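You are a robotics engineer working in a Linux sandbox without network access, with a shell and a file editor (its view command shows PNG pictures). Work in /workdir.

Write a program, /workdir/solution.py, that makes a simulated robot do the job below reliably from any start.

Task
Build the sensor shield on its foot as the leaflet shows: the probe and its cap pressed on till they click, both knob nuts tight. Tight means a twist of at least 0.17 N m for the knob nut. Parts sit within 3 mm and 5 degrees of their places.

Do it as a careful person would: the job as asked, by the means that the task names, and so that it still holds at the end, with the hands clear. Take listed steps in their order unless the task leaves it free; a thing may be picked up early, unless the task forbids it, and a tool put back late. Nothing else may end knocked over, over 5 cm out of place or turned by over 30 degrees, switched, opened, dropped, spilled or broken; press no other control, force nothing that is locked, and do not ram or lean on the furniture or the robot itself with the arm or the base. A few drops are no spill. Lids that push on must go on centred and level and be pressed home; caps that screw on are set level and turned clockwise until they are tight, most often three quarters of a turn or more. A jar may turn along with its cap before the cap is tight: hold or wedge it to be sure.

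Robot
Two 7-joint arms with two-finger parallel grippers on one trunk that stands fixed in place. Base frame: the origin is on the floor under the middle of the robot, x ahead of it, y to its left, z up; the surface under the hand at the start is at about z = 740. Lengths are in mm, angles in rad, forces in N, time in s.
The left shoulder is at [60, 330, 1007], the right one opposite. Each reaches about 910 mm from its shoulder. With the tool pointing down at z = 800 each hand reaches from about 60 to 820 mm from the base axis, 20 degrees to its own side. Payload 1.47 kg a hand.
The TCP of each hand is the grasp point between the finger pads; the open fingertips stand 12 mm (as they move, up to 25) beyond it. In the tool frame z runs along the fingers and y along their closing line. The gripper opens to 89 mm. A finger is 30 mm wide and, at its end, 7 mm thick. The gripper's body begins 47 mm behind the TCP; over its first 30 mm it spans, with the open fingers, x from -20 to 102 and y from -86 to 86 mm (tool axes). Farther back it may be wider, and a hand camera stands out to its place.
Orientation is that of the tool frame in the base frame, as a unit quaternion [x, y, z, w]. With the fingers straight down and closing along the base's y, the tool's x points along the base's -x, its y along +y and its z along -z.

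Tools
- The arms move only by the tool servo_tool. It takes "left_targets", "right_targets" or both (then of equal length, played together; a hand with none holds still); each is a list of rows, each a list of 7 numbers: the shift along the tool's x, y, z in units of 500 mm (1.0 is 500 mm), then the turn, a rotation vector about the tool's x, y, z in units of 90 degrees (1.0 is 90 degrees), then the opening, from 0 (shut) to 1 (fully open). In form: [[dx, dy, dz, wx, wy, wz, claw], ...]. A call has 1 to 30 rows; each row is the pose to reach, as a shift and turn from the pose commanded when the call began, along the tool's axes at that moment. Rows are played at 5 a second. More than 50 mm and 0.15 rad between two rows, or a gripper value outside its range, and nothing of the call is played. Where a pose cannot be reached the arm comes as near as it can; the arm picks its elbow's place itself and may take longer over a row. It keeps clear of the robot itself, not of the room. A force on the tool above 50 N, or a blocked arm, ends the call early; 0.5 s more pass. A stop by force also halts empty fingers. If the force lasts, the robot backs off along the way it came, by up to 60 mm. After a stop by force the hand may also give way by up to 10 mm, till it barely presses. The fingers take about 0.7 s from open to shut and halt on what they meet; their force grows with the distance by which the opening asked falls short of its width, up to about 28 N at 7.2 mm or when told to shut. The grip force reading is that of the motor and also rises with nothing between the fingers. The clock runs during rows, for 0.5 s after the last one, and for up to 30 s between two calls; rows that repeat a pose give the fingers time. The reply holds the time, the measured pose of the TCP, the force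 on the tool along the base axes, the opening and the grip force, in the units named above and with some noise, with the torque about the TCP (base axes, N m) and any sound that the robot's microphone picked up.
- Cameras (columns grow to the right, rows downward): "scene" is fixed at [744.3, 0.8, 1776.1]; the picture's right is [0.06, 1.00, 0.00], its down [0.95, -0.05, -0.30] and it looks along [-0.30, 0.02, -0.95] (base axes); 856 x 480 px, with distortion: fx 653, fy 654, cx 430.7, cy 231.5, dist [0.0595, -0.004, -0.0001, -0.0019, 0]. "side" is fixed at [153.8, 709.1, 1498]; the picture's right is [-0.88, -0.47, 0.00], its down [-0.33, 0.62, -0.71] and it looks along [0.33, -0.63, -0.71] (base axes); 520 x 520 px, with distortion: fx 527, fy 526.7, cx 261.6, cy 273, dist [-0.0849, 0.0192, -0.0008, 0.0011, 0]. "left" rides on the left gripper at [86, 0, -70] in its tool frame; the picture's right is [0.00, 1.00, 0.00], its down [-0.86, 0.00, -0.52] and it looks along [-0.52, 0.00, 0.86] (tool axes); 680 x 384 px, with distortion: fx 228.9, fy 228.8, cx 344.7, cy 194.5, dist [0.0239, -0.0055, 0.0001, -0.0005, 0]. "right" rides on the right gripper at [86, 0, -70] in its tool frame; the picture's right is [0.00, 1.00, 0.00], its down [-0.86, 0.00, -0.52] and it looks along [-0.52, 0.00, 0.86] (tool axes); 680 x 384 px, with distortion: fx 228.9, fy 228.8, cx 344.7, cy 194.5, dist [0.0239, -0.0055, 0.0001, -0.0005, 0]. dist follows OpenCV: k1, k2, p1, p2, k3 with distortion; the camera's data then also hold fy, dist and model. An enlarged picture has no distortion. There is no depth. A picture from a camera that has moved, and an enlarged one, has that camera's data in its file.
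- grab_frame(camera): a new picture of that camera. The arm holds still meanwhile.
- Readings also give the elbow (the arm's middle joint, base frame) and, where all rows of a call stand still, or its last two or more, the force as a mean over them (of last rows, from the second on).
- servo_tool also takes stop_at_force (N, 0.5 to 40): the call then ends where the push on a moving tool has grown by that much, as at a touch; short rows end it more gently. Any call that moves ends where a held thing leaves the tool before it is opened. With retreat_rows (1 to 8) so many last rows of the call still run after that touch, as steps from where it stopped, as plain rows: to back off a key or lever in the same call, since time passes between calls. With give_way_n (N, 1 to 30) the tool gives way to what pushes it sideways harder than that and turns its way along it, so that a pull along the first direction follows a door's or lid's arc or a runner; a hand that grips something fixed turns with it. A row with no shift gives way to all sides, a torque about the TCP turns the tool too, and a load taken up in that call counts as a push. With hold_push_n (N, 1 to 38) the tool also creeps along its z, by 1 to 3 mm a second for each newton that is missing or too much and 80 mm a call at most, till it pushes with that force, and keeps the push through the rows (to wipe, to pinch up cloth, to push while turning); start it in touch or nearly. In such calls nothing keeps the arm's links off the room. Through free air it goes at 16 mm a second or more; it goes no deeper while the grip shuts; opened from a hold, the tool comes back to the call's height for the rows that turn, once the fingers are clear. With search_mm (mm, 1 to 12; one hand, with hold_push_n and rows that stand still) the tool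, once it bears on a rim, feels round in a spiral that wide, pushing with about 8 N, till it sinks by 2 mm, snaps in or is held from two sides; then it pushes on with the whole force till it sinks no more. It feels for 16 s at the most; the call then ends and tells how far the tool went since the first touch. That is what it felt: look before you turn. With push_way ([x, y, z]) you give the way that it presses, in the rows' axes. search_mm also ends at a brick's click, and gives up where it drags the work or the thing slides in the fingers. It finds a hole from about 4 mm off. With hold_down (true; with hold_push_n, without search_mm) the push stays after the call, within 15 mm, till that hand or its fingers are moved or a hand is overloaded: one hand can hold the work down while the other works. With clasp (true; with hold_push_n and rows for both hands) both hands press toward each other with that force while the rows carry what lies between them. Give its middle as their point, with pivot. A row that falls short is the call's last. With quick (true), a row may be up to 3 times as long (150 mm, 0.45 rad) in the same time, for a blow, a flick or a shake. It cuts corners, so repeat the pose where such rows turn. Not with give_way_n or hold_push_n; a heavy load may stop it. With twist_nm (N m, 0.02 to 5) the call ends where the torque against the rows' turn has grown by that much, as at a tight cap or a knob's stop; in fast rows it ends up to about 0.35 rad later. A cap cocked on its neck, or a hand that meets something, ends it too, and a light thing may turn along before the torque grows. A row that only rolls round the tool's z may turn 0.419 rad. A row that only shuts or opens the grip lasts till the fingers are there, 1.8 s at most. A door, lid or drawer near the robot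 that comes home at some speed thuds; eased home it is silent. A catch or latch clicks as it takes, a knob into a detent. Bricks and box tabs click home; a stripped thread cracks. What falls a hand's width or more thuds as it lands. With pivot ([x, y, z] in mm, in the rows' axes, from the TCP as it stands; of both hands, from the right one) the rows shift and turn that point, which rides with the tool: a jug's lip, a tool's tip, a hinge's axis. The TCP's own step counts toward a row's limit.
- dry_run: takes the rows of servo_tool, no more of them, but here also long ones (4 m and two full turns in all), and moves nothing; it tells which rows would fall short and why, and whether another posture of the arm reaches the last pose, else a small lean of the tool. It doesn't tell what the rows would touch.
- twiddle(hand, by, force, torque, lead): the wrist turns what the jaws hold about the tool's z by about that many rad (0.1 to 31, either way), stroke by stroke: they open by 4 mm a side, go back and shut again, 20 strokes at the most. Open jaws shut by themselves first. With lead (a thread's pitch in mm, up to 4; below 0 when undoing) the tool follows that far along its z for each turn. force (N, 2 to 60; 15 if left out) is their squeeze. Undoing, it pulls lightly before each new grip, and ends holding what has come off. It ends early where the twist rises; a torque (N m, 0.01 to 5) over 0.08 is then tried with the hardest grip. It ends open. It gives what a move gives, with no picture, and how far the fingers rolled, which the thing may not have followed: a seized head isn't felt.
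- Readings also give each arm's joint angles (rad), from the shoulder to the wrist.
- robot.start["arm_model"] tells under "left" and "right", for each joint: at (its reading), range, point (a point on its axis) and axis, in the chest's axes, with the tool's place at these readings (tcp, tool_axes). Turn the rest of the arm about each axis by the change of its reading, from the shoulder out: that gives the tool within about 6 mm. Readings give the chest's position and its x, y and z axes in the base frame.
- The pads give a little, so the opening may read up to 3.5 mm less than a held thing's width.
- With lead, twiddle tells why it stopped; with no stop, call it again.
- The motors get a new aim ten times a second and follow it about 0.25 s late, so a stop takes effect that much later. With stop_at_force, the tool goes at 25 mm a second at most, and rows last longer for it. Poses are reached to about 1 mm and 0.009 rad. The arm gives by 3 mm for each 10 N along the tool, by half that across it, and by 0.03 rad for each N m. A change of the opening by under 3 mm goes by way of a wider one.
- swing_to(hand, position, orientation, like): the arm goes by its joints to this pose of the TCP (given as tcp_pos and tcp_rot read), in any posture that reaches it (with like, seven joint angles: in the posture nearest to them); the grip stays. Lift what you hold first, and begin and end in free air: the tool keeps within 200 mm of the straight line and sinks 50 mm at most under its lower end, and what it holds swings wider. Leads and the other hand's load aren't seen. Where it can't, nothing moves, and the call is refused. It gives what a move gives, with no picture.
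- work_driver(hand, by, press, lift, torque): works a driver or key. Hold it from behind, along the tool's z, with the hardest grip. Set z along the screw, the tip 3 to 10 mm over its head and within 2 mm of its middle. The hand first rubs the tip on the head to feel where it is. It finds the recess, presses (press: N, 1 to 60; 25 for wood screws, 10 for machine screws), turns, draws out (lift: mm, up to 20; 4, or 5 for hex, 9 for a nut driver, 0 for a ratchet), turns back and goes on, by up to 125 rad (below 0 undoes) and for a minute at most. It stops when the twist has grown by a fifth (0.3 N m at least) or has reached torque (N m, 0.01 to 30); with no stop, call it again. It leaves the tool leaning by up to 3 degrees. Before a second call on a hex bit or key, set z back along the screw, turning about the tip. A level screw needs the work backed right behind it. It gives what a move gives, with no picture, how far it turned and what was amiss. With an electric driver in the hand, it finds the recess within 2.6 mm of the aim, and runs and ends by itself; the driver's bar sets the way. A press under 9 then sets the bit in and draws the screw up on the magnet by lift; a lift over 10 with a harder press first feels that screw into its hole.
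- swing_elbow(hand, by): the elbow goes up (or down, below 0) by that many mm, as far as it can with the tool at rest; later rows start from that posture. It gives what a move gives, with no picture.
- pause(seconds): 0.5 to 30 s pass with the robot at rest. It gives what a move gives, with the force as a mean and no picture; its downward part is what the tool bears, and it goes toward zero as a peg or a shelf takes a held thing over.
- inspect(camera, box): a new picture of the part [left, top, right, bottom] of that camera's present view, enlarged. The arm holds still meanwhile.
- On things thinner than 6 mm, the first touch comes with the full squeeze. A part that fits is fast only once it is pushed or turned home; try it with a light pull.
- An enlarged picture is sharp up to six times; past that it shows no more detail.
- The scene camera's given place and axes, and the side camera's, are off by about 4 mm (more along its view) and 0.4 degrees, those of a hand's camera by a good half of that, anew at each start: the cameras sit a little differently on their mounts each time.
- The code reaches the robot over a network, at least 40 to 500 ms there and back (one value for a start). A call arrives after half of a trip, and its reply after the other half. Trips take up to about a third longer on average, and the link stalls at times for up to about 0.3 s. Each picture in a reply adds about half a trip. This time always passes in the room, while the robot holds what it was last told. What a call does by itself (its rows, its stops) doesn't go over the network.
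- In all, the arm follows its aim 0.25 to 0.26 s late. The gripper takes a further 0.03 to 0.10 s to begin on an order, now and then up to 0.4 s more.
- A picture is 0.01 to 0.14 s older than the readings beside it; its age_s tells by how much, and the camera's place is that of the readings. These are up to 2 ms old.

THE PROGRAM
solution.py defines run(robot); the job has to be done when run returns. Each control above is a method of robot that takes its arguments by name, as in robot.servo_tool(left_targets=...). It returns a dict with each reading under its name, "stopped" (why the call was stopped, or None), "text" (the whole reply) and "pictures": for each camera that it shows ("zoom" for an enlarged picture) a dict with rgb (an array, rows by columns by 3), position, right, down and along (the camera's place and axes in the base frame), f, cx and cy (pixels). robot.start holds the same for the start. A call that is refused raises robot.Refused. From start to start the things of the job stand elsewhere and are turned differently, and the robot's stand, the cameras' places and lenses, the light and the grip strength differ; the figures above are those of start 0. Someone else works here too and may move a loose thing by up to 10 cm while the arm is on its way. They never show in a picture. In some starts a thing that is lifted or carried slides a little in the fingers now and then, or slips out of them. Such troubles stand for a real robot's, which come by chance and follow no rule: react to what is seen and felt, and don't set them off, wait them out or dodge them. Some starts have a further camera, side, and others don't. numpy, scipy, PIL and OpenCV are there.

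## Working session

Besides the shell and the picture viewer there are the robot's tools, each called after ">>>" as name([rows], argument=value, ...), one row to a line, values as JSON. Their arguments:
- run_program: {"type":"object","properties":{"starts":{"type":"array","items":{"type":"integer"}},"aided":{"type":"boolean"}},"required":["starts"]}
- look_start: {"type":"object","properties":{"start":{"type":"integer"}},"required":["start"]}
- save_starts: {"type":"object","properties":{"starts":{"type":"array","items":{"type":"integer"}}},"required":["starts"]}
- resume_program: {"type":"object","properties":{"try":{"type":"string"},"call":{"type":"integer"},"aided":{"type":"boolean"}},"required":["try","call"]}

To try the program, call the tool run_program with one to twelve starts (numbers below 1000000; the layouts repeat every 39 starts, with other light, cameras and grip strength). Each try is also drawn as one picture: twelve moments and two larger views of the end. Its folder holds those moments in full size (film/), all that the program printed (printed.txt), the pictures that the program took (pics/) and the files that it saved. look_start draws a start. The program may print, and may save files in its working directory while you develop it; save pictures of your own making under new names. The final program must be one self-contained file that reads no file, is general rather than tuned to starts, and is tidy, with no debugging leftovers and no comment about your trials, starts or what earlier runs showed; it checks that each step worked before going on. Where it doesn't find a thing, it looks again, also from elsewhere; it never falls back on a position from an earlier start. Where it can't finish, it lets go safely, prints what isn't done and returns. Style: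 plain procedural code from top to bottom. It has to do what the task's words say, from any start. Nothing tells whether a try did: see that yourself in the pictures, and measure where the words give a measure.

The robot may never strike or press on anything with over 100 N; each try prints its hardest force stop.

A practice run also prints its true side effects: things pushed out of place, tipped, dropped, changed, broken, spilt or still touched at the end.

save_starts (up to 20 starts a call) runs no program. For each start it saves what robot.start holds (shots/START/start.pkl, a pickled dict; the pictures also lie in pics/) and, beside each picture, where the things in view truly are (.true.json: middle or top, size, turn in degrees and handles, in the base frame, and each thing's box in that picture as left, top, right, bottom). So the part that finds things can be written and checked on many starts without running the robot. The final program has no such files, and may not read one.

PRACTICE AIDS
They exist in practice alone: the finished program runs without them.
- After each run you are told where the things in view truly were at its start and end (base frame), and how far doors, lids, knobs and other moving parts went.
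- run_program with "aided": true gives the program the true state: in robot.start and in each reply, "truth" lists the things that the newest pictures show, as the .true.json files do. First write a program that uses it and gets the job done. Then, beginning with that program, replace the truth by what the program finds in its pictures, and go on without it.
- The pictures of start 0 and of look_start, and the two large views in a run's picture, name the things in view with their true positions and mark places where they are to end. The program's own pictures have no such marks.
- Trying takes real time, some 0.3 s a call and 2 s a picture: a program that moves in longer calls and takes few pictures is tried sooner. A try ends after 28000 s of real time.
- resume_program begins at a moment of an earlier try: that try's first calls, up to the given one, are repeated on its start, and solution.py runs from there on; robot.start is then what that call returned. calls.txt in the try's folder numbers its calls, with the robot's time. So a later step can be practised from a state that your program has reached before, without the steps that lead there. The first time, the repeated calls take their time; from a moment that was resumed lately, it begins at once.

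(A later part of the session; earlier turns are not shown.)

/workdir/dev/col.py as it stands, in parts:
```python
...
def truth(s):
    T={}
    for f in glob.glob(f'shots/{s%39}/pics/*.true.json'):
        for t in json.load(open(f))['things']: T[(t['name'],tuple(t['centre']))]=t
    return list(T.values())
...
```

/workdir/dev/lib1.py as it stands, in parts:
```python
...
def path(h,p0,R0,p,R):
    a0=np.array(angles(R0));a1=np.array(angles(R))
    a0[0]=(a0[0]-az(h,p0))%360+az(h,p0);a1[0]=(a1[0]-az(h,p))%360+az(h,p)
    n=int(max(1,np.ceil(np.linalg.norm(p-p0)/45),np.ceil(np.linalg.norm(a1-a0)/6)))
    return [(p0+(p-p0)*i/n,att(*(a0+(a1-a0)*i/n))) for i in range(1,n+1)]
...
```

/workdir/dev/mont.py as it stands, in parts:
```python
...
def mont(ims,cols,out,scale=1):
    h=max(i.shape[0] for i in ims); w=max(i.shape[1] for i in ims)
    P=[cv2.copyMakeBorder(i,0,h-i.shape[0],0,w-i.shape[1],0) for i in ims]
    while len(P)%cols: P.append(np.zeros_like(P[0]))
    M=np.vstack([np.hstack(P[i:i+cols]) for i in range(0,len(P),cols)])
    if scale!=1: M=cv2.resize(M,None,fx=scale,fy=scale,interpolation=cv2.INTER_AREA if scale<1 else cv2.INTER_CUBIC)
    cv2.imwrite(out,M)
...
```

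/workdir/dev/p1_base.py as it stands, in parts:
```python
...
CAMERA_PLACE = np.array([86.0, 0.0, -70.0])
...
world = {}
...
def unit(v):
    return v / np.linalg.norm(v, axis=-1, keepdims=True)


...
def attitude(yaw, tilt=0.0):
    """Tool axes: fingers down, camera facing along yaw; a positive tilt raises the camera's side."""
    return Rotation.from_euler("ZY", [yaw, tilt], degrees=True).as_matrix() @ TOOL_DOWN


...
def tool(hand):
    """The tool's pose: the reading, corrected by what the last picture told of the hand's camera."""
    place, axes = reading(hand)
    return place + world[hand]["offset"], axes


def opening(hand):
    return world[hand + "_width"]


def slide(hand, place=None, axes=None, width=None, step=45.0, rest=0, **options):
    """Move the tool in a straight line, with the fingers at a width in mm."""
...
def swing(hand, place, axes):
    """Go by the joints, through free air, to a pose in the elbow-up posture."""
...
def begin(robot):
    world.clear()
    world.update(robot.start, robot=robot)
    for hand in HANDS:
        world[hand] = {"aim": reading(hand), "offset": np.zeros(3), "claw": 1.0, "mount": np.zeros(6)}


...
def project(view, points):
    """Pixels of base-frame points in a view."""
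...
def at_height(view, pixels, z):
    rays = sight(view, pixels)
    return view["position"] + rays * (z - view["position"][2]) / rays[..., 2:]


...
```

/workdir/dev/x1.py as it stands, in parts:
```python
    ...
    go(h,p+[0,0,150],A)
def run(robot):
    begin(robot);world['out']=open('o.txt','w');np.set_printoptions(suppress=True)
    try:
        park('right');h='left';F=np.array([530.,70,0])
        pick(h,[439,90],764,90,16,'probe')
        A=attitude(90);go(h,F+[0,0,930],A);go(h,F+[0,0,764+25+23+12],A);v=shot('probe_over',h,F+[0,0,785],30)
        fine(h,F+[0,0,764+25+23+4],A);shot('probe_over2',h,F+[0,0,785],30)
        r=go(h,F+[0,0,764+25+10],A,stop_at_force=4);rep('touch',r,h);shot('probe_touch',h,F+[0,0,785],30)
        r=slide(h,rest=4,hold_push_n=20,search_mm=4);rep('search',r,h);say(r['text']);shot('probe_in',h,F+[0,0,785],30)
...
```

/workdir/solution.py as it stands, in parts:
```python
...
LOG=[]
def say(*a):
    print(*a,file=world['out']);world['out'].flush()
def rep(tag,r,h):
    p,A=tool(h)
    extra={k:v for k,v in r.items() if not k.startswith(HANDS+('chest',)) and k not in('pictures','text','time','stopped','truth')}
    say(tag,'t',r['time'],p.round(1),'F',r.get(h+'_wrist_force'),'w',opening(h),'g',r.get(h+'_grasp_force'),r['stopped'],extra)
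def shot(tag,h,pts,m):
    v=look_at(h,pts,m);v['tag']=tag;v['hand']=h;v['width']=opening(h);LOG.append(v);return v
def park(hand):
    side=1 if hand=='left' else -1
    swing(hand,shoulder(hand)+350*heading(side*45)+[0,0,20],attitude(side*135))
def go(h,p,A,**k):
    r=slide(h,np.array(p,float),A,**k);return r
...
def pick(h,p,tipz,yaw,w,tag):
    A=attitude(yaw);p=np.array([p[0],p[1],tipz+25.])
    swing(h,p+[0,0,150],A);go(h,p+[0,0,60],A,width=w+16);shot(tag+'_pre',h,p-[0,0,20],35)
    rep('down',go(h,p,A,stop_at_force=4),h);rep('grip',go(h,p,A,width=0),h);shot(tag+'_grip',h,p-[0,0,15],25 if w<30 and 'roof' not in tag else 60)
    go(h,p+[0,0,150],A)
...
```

```bash
cd /workdir; cut -c1-420 runs/011_start0/o.txt | grep -v '^left_\|^right_\|^chest\|^time'; cat > dev/vm.py <<'EOF'
import sys,pickle,cv2,numpy as np
sys.path.insert(0,'/workdir/dev');from mont import mont
V=pickle.load(open(sys.argv[1]+'/views.pkl','rb'));out,cols,scale=sys.argv[2],int(sys.argv[3]),float(sys.argv[4])
sel=sys.argv[5:];ims=[]
for i,v in enumerate(V):
    if sel and not any((s==str(i)) or (':' in s and int(s.split(':')[0])<=i<int(s.split(':')[1])) or (not s[0].isdigit() and s in v.get('tag','')) for s in sel):continue
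    im=np.ascontiguousarray(v['rgb'][...,::-1]);cv2.putText(im,f"{i} {v.get('tag','')}",(4,28),0,1,(0,0,255),2);ims.append(im)
mont(ims,cols,out,scale);print(len(ims))
EOF
python3 dev/vm.py runs/011_start0 /tmp/a.png 4 0.55
```

```text
down t 10.3 [438.6  90.1 789.8] F [-1.0, -0.2, -0.9] w 32.4 g 0.1 None {}
grip t 11.3 [438.4  90.1 789.7] F [-0.2, -0.1, 0.0] w 15.9 g 27.5 None {}
 fine 3 [ 0.73 -0.12  0.47]
touch t 19.9 [529.9  70.1 812.3] F [0.5, 0.7, 0.8] w 15.9 g 28.1 stopped in row 1 (left hand): the force on the tool changed by as much as was asked; the commanded pose now lies on the row's line, as far along as the tool got {'stopped in row 1 (left hand)': "the force on the tool changed by as much as was asked; the commanded pose now lies on the row's line, as far along as the tool got"}
search t 23.2 [528.7  69.9 805.8] F [0.9, 0.3, 0.1] w 15.9 g 27.8 stopped in row 5 (left hand): it sank and bears again, or is held from two sides; the commanded pose is now the measured one {'the left tool went since the first touch': [-1.0, -0.3, -6.8], 'heard': 'snap', 'stopped in row 5 (left hand)': 'it sank and bears again, or is held from two sides; the commanded pose is now the measured one'}
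left joints allow a turn about the tool's z of: [2.618, -4.712]
the left tool went since the first touch: [-1.0, -0.3, -6.8]
heard: snap
stopped in row 5 (left hand): it sank and bears again, or is held from two sides; the commanded pose is now the measured one
press t 25.3 [529.2  69.1 801.5] F [-15.4, 8.0, 34.3] w 15.9 g 28.3 None {}
left joints allow a turn about the tool's z of: [2.618, -4.712]
open t 27.4 [529.6  69.1 801.6] F [-0.2, 0.4, 0.4] w 39.7 g 0.0 None {'heard': 'pop'}
down t 34.5 [546.  155.8 816.3] F [0.9, 0.8, 0.1] w 29.2 g 0.0 stopped in row 2 (left hand): the force on the tool changed by as much as was asked; the commanded pose now lies on the row's line, as far along as the tool got {'stopped in row 2 (left hand)': "the force on the tool changed by as much as was asked; the commanded pose now lies on the row's line, as far along as the tool got"}
grip t 35.5 [551.7 152.9 815.6] F [0.3, 0.9, 0.0] w 6.0 g 0.1 stopped in row 1 (left hand): the force on the tool passed its limit at 55 N (the readings are from after the stop); the commanded pose is now the measured one {'stops so far': '1, the hardest at 55 N', 'stopped in row 1 (left hand)': 'the force on the tool passed its limit at 55 N (the readings are from after the stop); the commanded pose is now the measu
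 fine 1 [ 0.17  0.3  -0.28]
touch t 41.0 [529.8 107.3 894.1] F [0.1, -0.5, 0.5] w 0.1 g 22.6 stopped in row 1 (left hand): the force on the tool changed by as much as was asked; the commanded pose now lies on the row's line, as far along as the tool got {'stops so far': '1, the hardest at 55 N', 'stopped in row 1 (left hand)': "the force on the tool changed by as much as was asked; the commanded pose now lies on the row's line, as far along as 
search t 58.3 [531.3 106.1 893.8] F [-0.6, 2.7, 8.3] w 0.1 g 23.0 None {'the left tool went since the first touch': [1.0, -0.6, 0.0], 'stops so far': '1, the hardest at 55 N'}
left joints allow a turn about the tool's z of: [0.349, -6.283]
the left tool went since the first touch: [1.0, -0.6, 0.0]
stops so far: 1, the hardest at 55 N
open t 59.9 [531.2 106.1 893.8] F [0.0, -0.3, -0.2] w 29.7 g 0.1 None {'stops so far': '1, the hardest at 55 N'}
down t 66.4 [444.5  12.6 780.5] F [-0.4, 0.9, 0.1] w 29.7 g 0.1 None {'stops so far': '1, the hardest at 55 N'}
grip t 67.3 [444.5  12.7 780.4] F [0.3, -0.1, -0.4] w 13.1 g 28.2 None {'stops so far': '1, the hardest at 55 N'}
 fine 3 [ 0.57 -0.08  0.68]
touch t 74.7 [529.7  33.2 897.4] F [0.4, 0.4, 0.4] w 13.1 g 28.4 stopped in row 1 (left hand): the force on the tool changed by as much as was asked; the commanded pose now lies on the row's line, as far along as the tool got {'stops so far': '1, the hardest at 55 N', 'stopped in row 1 (left hand)': "the force on the tool changed by as much as was asked; the commanded pose now lies on the row's line, as far along as 
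search t 81.9 [530.6  33.3 823. ] F [-0.6, -1.5, 1.4] w 13.1 g 28.1 stopped in row 5 (left hand): it sank and bears again, or is held from two sides; the commanded pose is now the measured one {'the left tool went since the first touch': [0.1, 0.6, -74.1], 'stops so far': '1, the hardest at 55 N', 'stopped in row 5 (left hand)': 'it sank and bears again, or is held from two sides; the commanded pose is now the measur
left joints allow a turn about the tool's z of: [0.524, -6.283]
the left tool went since the first touch: [0.1, 0.6, -74.1]
stops so far: 1, the hardest at 55 N
stopped in row 5 (left hand): it sank and bears again, or is held from two sides; the commanded pose is now the measured one
open t 82.9 [530.5  33.3 823. ] F [-0.7, -0.3, 0.6] w 30.6 g 0.1 None {'stops so far': '1, the hardest at 55 N'}
down t 91.1 [434.6 234.9 791.7] F [0.2, -0.4, 0.0] w 65.3 g 0.0 None {'stops so far': '1, the hardest at 55 N'}
grip t 92.6 [434.5 235.  791.9] F [-0.5, -0.1, -0.3] w 50.2 g 27.8 None {'stops so far': '1, the hardest at 55 N'}
 fine 2 [-0.17 -0.13 -0.43]
touch t 100.2 [529.6  70.6 874. ] F [-0.6, 0.3, 0.2] w 50.2 g 27.6 None {'stops so far': '1, the hardest at 55 N'}
lower t 103.8 [530.   69.7 810.7] F [0.3, 0.9, 1.0] w 50.2 g 28.0 stopped in row 2 (left hand): the force on the tool changed by as much as was asked; the commanded pose now lies on the row's line, as far along as the tool got {'stops so far': '1, the hardest at 55 N', 'stopped in row 2 (left hand)': "the force on the tool changed by as much as was asked; the commanded pose now lies on the row's line, as far along as
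open t 105.2 [530.   69.7 810.7] F [-0.4, 0.2, -0.3] w 64.7 g 0.0 None {'stops so far': '1, the hardest at 55 N'}
26
```

View /tmp/a.png

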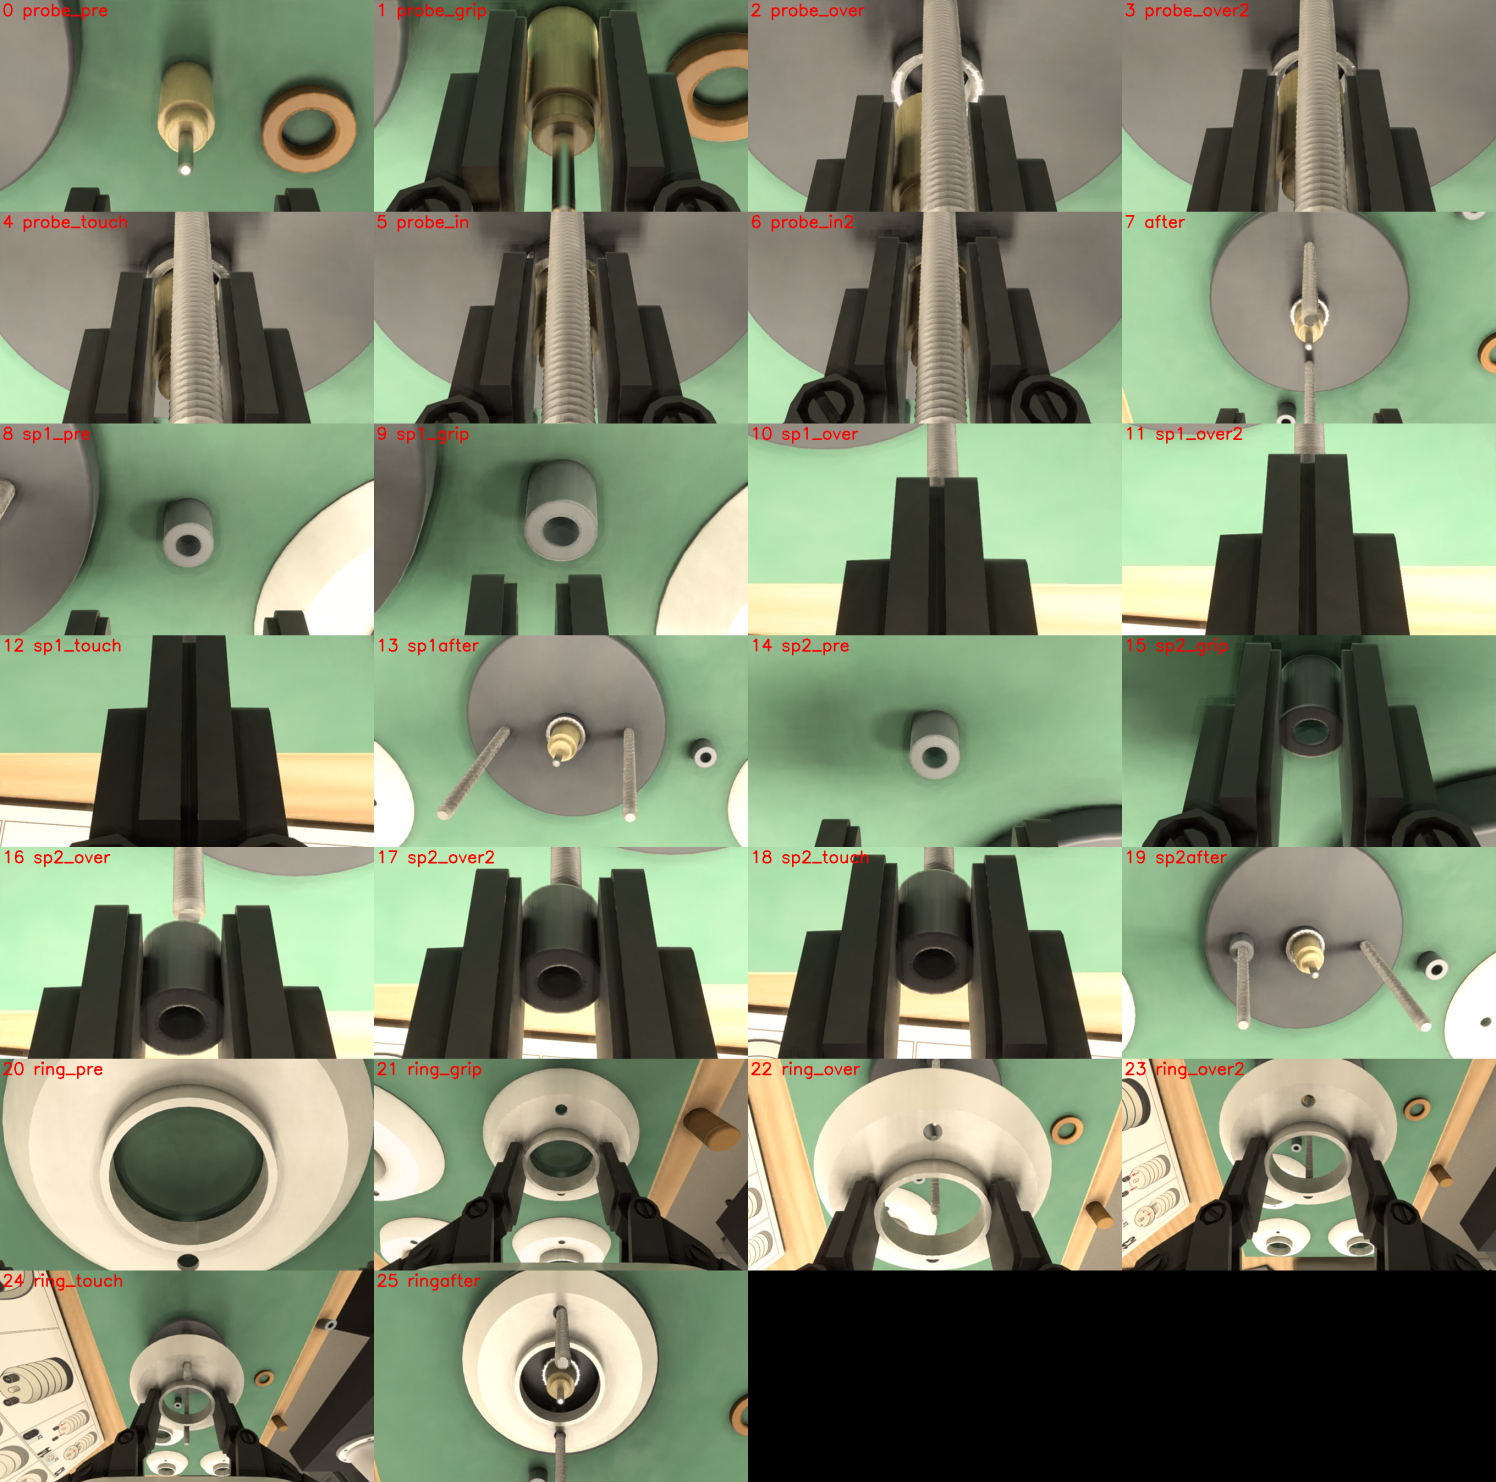

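```bash
cd /workdir
for r in 003_start10 005_start11 007_start0 008_start0; do echo $r; ls runs/$r/pics | grep png | tr '\n' ' '; echo; done
python3 - <<'EOF'
import pickle
exec(open('/workdir/dev/p1_base.py').read())
V=pickle.load(open('/workdir/runs/010_start17/views.pkl','rb'))
print(at_height(V[1],[222,180],751),at_height(V[1],[212,99],758),at_height(V[2],[294,262],779),at_height(V[2],[350,115],774), at_height(V[0],[361,103],747))
EOF
```

```text
003_start10
000_left.png 000_right.png 000_scene.png 000_side.png 001_zoom.png 002_zoom.png 003_zoom.png 004_zoom.png 005_zoom.png 006_zoom.png 007_zoom.png 008_zoom.png 010_left.png 
005_start11
000_left.png 000_right.png 000_scene.png 000_side.png 003_zoom.png 006_zoom.png 008_zoom.png 011_zoom.png 016_zoom.png 021_zoom.png 026_zoom.png 031_zoom.png 036_zoom.png 041_zoom.png 046_zoom.png 
007_start0
000_left.png 000_right.png 000_scene.png 000_side.png 
008_start0
000_left.png 000_right.png 000_scene.png 000_side.png 
[ 515.6475918  -307.42740203  751.        ] [ 460.17429618 -296.94601449  758.        ] [584.73150345  75.86597836 779.        ] [478.57822449 121.39952911 774.        ] [ 284.12188744 -200.83343647  747.        ]
```

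```bash
cd /workdir; python3 - <<'EOF'
import sys;sys.path.insert(0,'dev')
from col import truth
for t in truth(17): print(t['name'],t['centre'],t['yaw'],t['tilt'])
EOF
python3 - <<'EOF'
s=open('/workdir/dev/x1.py').read()
s=s[:s.index('def run(robot)')]
open('/workdir/dev/xh.py','w').write(s)
EOF
```

```text
shield spacer [391.0, -299.0, 748.0] -103.0 0
shield spacer [427.0, 11.0, 759.0] -33.0 0
louvre ring [324.0, 249.0, 763.0] -117.0 0
shield spacer [321.0, -295.0, 748.0] 53.0 0
shield spacer [635.0, -219.0, 746.0] -89.0 90
louvre ring [385.0, 435.0, 763.0] -90.0 0
shield spacer [285.0, -198.0, 746.0] 82.0 90
shield spacer [383.0, 149.0, 759.0] -105.0 0
louvre ring [535.0, 285.0, 763.0] -90.0 0
shield spacer [279.0, 119.0, 746.0] -90.0 90
shield spacer [286.0, -23.0, 746.0] 89.0 90
louvre ring [535.0, 435.0, 763.0] -90.0 0
shield spacer [291.0, 39.0, 746.0] 86.0 90
shield spacer [289.0, -54.0, 748.0] 167.0 0
shield roof [561.0, -43.0, 764.0] 178.0 0
temperature probe [282.0, 72.0, 764.0] 18.0 0
```

```bash
cd /workdir; cat > dev/x2.py <<'EOF'
def view(tag,h,p,yaw,tilt,dist,m):
    A=attitude(yaw,tilt);ray=A@unit(np.array([-0.45,0,0.89]));P=np.array(p)-ray*dist-A@CAMERA_PLACE
    try: swing(h,P+[0,0,60],A)
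    except Exception as e: say(tag,e);return
    go(h,P,A,stop_at_force=5);shot(tag,h,np.array(p),m);go(h,P+[0,0,100],A)
def run(robot):
    begin(robot);world['out']=open('o.txt','w');np.set_printoptions(suppress=True)
    try:
        # gripper profile
        swing('left',np.array([400,120,1000.]),attitude(90));
        A=attitude(90,45)
        swing('right',np.array([400,-130,1010.]),attitude(90,-45))
        for w in (89,30,14):
            slide('left',width=w);shot('gripA%d'%w,'right',np.array([400,120,1050.]),110);LOG[-1]['other']=tool('left');LOG[-1]['ow']=opening('left')
        swing('left',np.array([400,120,1000.]),attitude(180))
        shot('gripB','right',np.array([400,120,1080.]),130);LOG[-1]['other']=tool('left');LOG[-1]['ow']=opening('left')
        slide('left',width=89);park('left');h='right'
        view('nutL',h,[515.6,-307,751],180,0,140,20);view('nutL',h,[515.6,-307,751],180,-20,150,20);view('nutL',h,[515.6,-307,751],-90,0,140,20);view('nutL',h,[515.6,-307,751],90,0,140,20)
        view('nutS',h,[460,-297,749],-90,-25,160,20);view('nutS',h,[460,-297,749],90,0,140,20)
        park('right');h='left';F=np.array([480.,120,0])
        view('cap',h,[585,76,765],180,-20,170,25)
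        swing(h,np.array([300,72,1000.]),attitude(65))
        pick(h,[282,72],753,65,16,'probe')
        A=attitude(65);go(h,[300,72,930],A);go(h,F+[0,0,930],A);go(h,F+[0,0,764+25+23+12],A);v=shot('probe_over',h,F+[0,0,785],30)
        go(h,F+[0,0,764+25+23+3],A)
        r=slide(h,rest=4,hold_push_n=20,search_mm=4);rep('search',r,h);shot('probe_in',h,F+[0,0,785],30)
        p=tool(h)[0];rep('pull',go(h,p+[0,0,4],A,stop_at_force=2.5),h)
        rep('open',slide(h,width=30),h);go(h,F+[0,0,930],A);shot('after',h,F+[0,0,800],30)
        pick(h,[584.7,75.9],762,65,19,'cap');go(h,F+[0,0,940],A);go(h,F+[0,0,767+48+36+5],A);shot('cap_over',h,F+[0,0,815],30)
        r=slide(h,rest=4,hold_push_n=20,search_mm=4);rep('search',r,h);shot('cap_in',h,F+[0,0,805],30)
        p=tool(h)[0];rep('pull',go(h,p+[0,0,4],A,stop_at_force=2.5),h)
        rep('open',slide(h,width=32),h);go(h,F+[0,0,930],A);shot('after',h,F+[0,0,800],30)
        view('capon',h,F+[0,0,800],180,-25,200,35)
    finally:
        pickle.dump(LOG,open('views.pkl','wb'))
EOF
sed -i "s/ and k not in('pictures','text','time','stopped','truth')}/ and k not in('pictures','text','time','stopped','truth') and not k.startswith('stop')}/; s/r\['stopped'\],extra/(r['stopped'] or '')[28:80],extra/" dev/xh.py
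cat dev/p1_base.py dev/xh.py dev/x2.py > solution.py
```

```text
(no output)
```

>>> run_program(starts=[17])

```text
start 17: the program ran to its end; ended at 125 s after 80 calls; force stops 0; side effects: none; picture: runs/012_start17/film.png
truly, at the start (base frame, mm): shield spacer middle [391.0, -299.0, 748.0], turned -103.0 degrees; shield spacer middle [427.0, 11.0, 759.0], turned -33.0 degrees; louvre ring middle [324.0, 249.0, 763.0], turned -117.0 degrees; shield spacer middle [321.0, -295.0, 748.0], turned 53.0 degrees; shield spacer middle [635.0, -219.0, 746.0], turned -89.0 degrees; louvre ring middle [385.0, 435.0, 763.0], turned -90.0 degrees; shield spacer middle [285.0, -198.0, 746.0], turned 82.0 degrees; shield spacer middle [383.0, 149.0, 759.0], turned -105.0 degrees; louvre ring middle [535.0, 285.0, 763.0], turned -90.0 degrees; shield spacer middle [279.0, 119.0, 746.0], turned -90.0 degrees; shield spacer middle [286.0, -23.0, 746.0], turned 89.0 degrees; louvre ring middle [535.0, 435.0, 763.0], turned -90.0 degrees; shield spacer middle [291.0, 39.0, 746.0], turned 86.0 degrees; shield spacer middle [289.0, -54.0, 748.0], turned 167.0 degrees; shield roof middle [561.0, -43.0, 764.0], turned 178.0 degrees; temperature probe middle [282.0, 72.0, 764.0], turned 18.0 degrees
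truly, at the end (base frame, mm): shield spacer middle [391.0, -299.0, 748.0], turned -103.0 degrees; shield spacer middle [427.0, 11.0, 759.0], turned -33.0 degrees; louvre ring middle [324.0, 249.0, 763.0], turned -117.0 degrees; shield spacer middle [321.0, -295.0, 748.0], turned 53.0 degrees; shield spacer middle [635.0, -219.0, 746.0], turned -89.0 degrees; louvre ring middle [385.0, 435.0, 763.0], turned -90.0 degrees; shield spacer middle [285.0, -198.0, 746.0], turned 82.0 degrees; shield spacer middle [383.0, 149.0, 759.0], turned -105.0 degrees; louvre ring middle [535.0, 285.0, 763.0], turned -90.0 degrees; shield spacer middle [279.0, 119.0, 746.0], turned -90.0 degrees; shield spacer middle [286.0, -23.0, 746.0], turned 89.0 degrees; louvre ring middle [535.0, 435.0, 763.0], turned -90.0 degrees; shield spacer middle [291.0, 39.0, 746.0], turned 86.0 degrees; shield spacer middle [289.0, -54.0, 748.0], turned 167.0 degrees; shield roof middle [561.0, -43.0, 764.0], turned 178.0 degrees; temperature probe middle [480.0, 120.0, 791.0], turned 19.0 degrees
```

```bash
cd /workdir; cat runs/012_start17/o.txt; python3 dev/vm.py runs/012_start17 /tmp/a.png 4 0.6
```

```text
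down t 80.6 [279.6  72.5 777.8] F [-0.3, -1.2, 0.2] w 31.5 g 0.2  {}
grip t 81.8 [279.9  72.8 777.9] F [0.2, 1.3, 0.2] w 15.5 g 27.7  {}
search t 94.5 [479.2 120.6 805.1] F [0.2, -1.3, -0.5] w 15.5 g 27.9 : it sank and bears again, or is held from two sides {'the left tool went since the first touch': [-0.9, 1.7, -7.7], 'heard': 'snap'}
pull t 95.7 [479.3 120.8 805. ] F [-0.6, 0.2, 1.2] w 15.5 g 28.2 : the force on the tool changed by as much as was as {}
open t 96.6 [479.3 120.8 805. ] F [-0.3, -0.6, -0.1] w 29.7 g 0.0  {}
down t 103.3 [584.5  76.6 786.4] F [0.3, 0.7, 0.1] w 34.7 g 0.1  {}
grip t 104.5 [584.7  76.3 787.6] F [0.9, 0.1, 1.1] w 18.3 g 27.9  {}
search t 114.7 [479.6 122.1 831.3] F [-0.5, -0.5, 0.6] w 18.3 g 27.7 : it sank and bears again, or is held from two sides {'the left tool went since the first touch': [-1.2, 3.1, -5.7], 'heard': 'snap'}
pull t 115.8 [479.8 122.1 830.7] F [-0.6, -0.4, 0.4] w 18.3 g 27.8 : the force on the tool changed by as much as was as {}
open t 116.8 [479.9 122.1 830.8] F [0.0, -0.3, -0.5] w 31.7 g 0.1  {}
22
```

View /tmp/a.png

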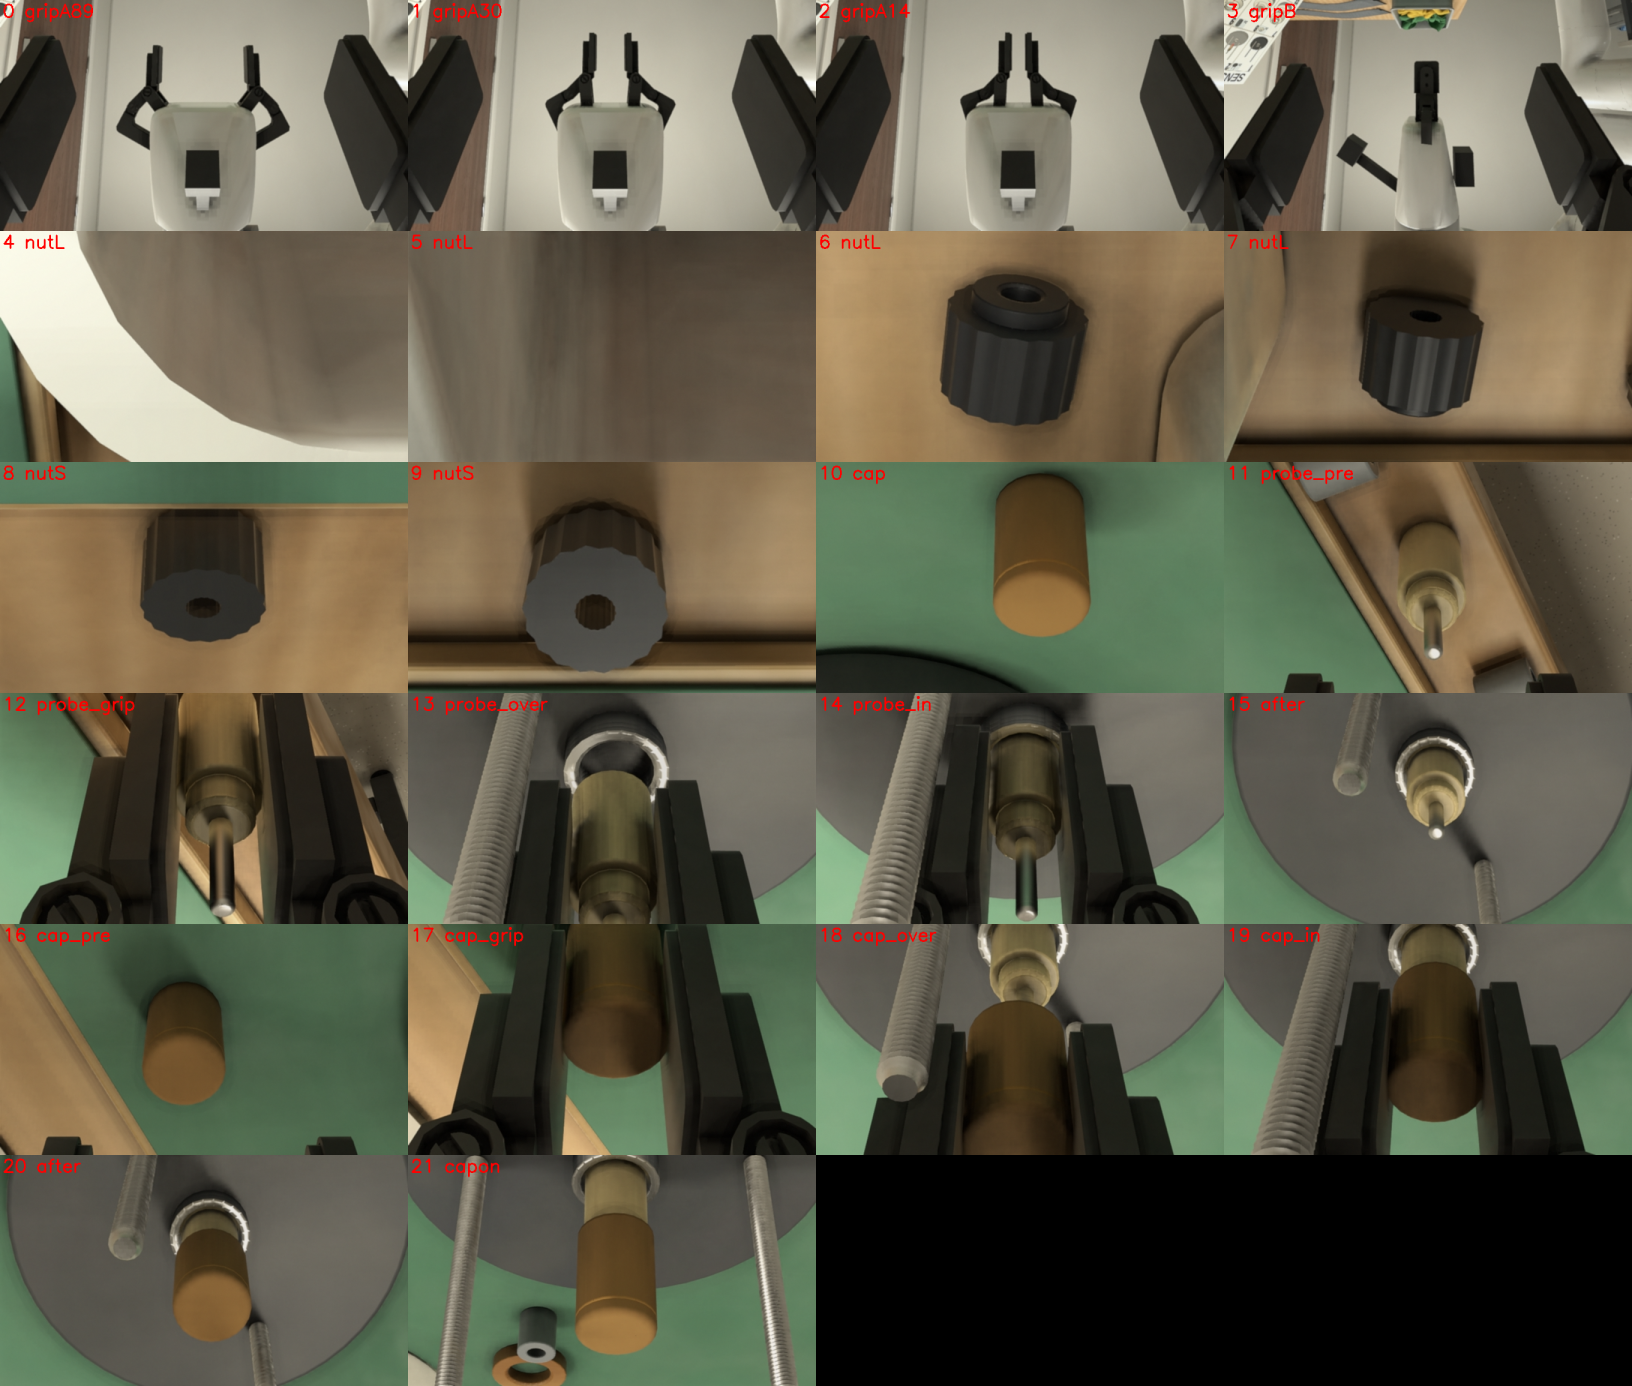

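```bash
cd /workdir; cat > /tmp/g.py <<'EOF'
import pickle,sys
exec(open('/workdir/dev/p1_base.py').read());sys.path.insert(0,'dev');from mont import mont
V=pickle.load(open('runs/012_start17/views.pkl','rb'));ims=[]
for i in range(4):
    v=V[i];p,A=v['other'];a,z=np.meshgrid(np.arange(-120,120,.5),np.arange(-150,40,.5))
    L=np.stack([a*0,a,z],-1) if i<3 else np.stack([a,a*0,z],-1)
    uv=project(v,p+L@A.T).astype(np.float32);im=cv2.remap(v['rgb'],uv[...,0],uv[...,1],cv2.INTER_CUBIC)
    im=np.ascontiguousarray((255*(im/255.)**.7).astype(np.uint8)[...,::-1]);im=cv2.resize(im,None,fx=1.5,fy=1.5)
    for k in range(-120,120,20): cv2.line(im,((k+120)*3,0),((k+120)*3,600),(0,0,255),1);cv2.putText(im,str(k),((k+120)*3+2,12),0,.4,(255,0,0))
    for k in range(-140,40,20): cv2.line(im,(0,(k+150)*3),(800,(k+150)*3),(0,0,255),1);cv2.putText(im,str(k),(2,(k+150)*3-2),0,.4,(255,0,0))
    ims.append(im);print(v['ow'])
mont(ims,2,'/tmp/a.png')
EOF
python3 /tmp/g.py
```

```text
88.6
29.4
13.8
13.8
```

View /tmp/a.png

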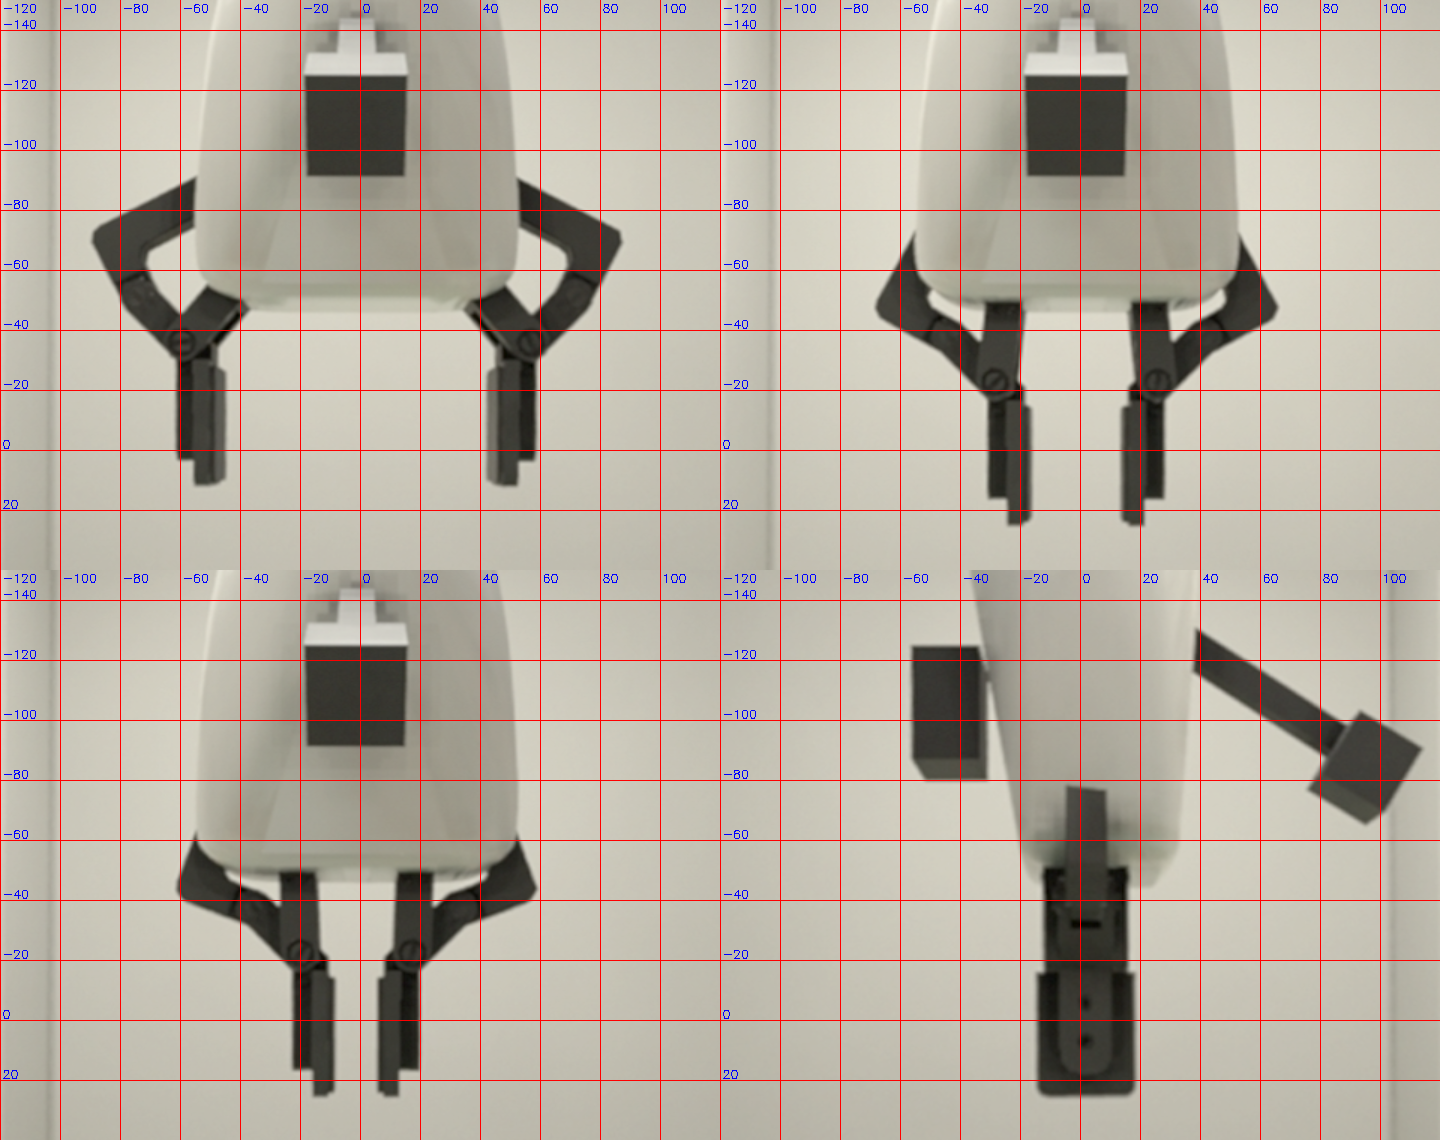

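```bash
cd /workdir
cat > /tmp/c.py <<'EOF'
import pickle,glob,sys
exec(open('/workdir/dev/p1_base.py').read());sys.path.insert(0,'dev');from mont import mont
ims=[]
for s,i in ((14,3),(17,3),(19,3),(4,0),(33,1),(36,0),(21,2),(6,3)):
    V=pickle.load(open(f'runs/010_start{s}/views.pkl','rb'));v=V[i]
    px=np.concatenate([w['rgb'].reshape(-1,3) for w in V if w['hand']==v['hand']])+4.
    g=np.median(px[(px[:,1]>1.12*px[:,0])&(px[:,1]>1.05*px[:,2])],0)
    L=np.log((cv2.GaussianBlur(v['rgb'].astype(np.float32),(0,0),1)+4)/g);u,w=L[...,0]-L[...,1],L[...,2]-L[...,1]
    ims+=[v['rgb'][...,::-1].copy(),np.clip(np.dstack([128+w*500,128+0*u,128+(u-.45)*700]),0,255).astype(np.uint8)]
mont(ims,4,'/tmp/a.png',.65)
EOF
python3 /tmp/c.py
```

```text
(no output)
```

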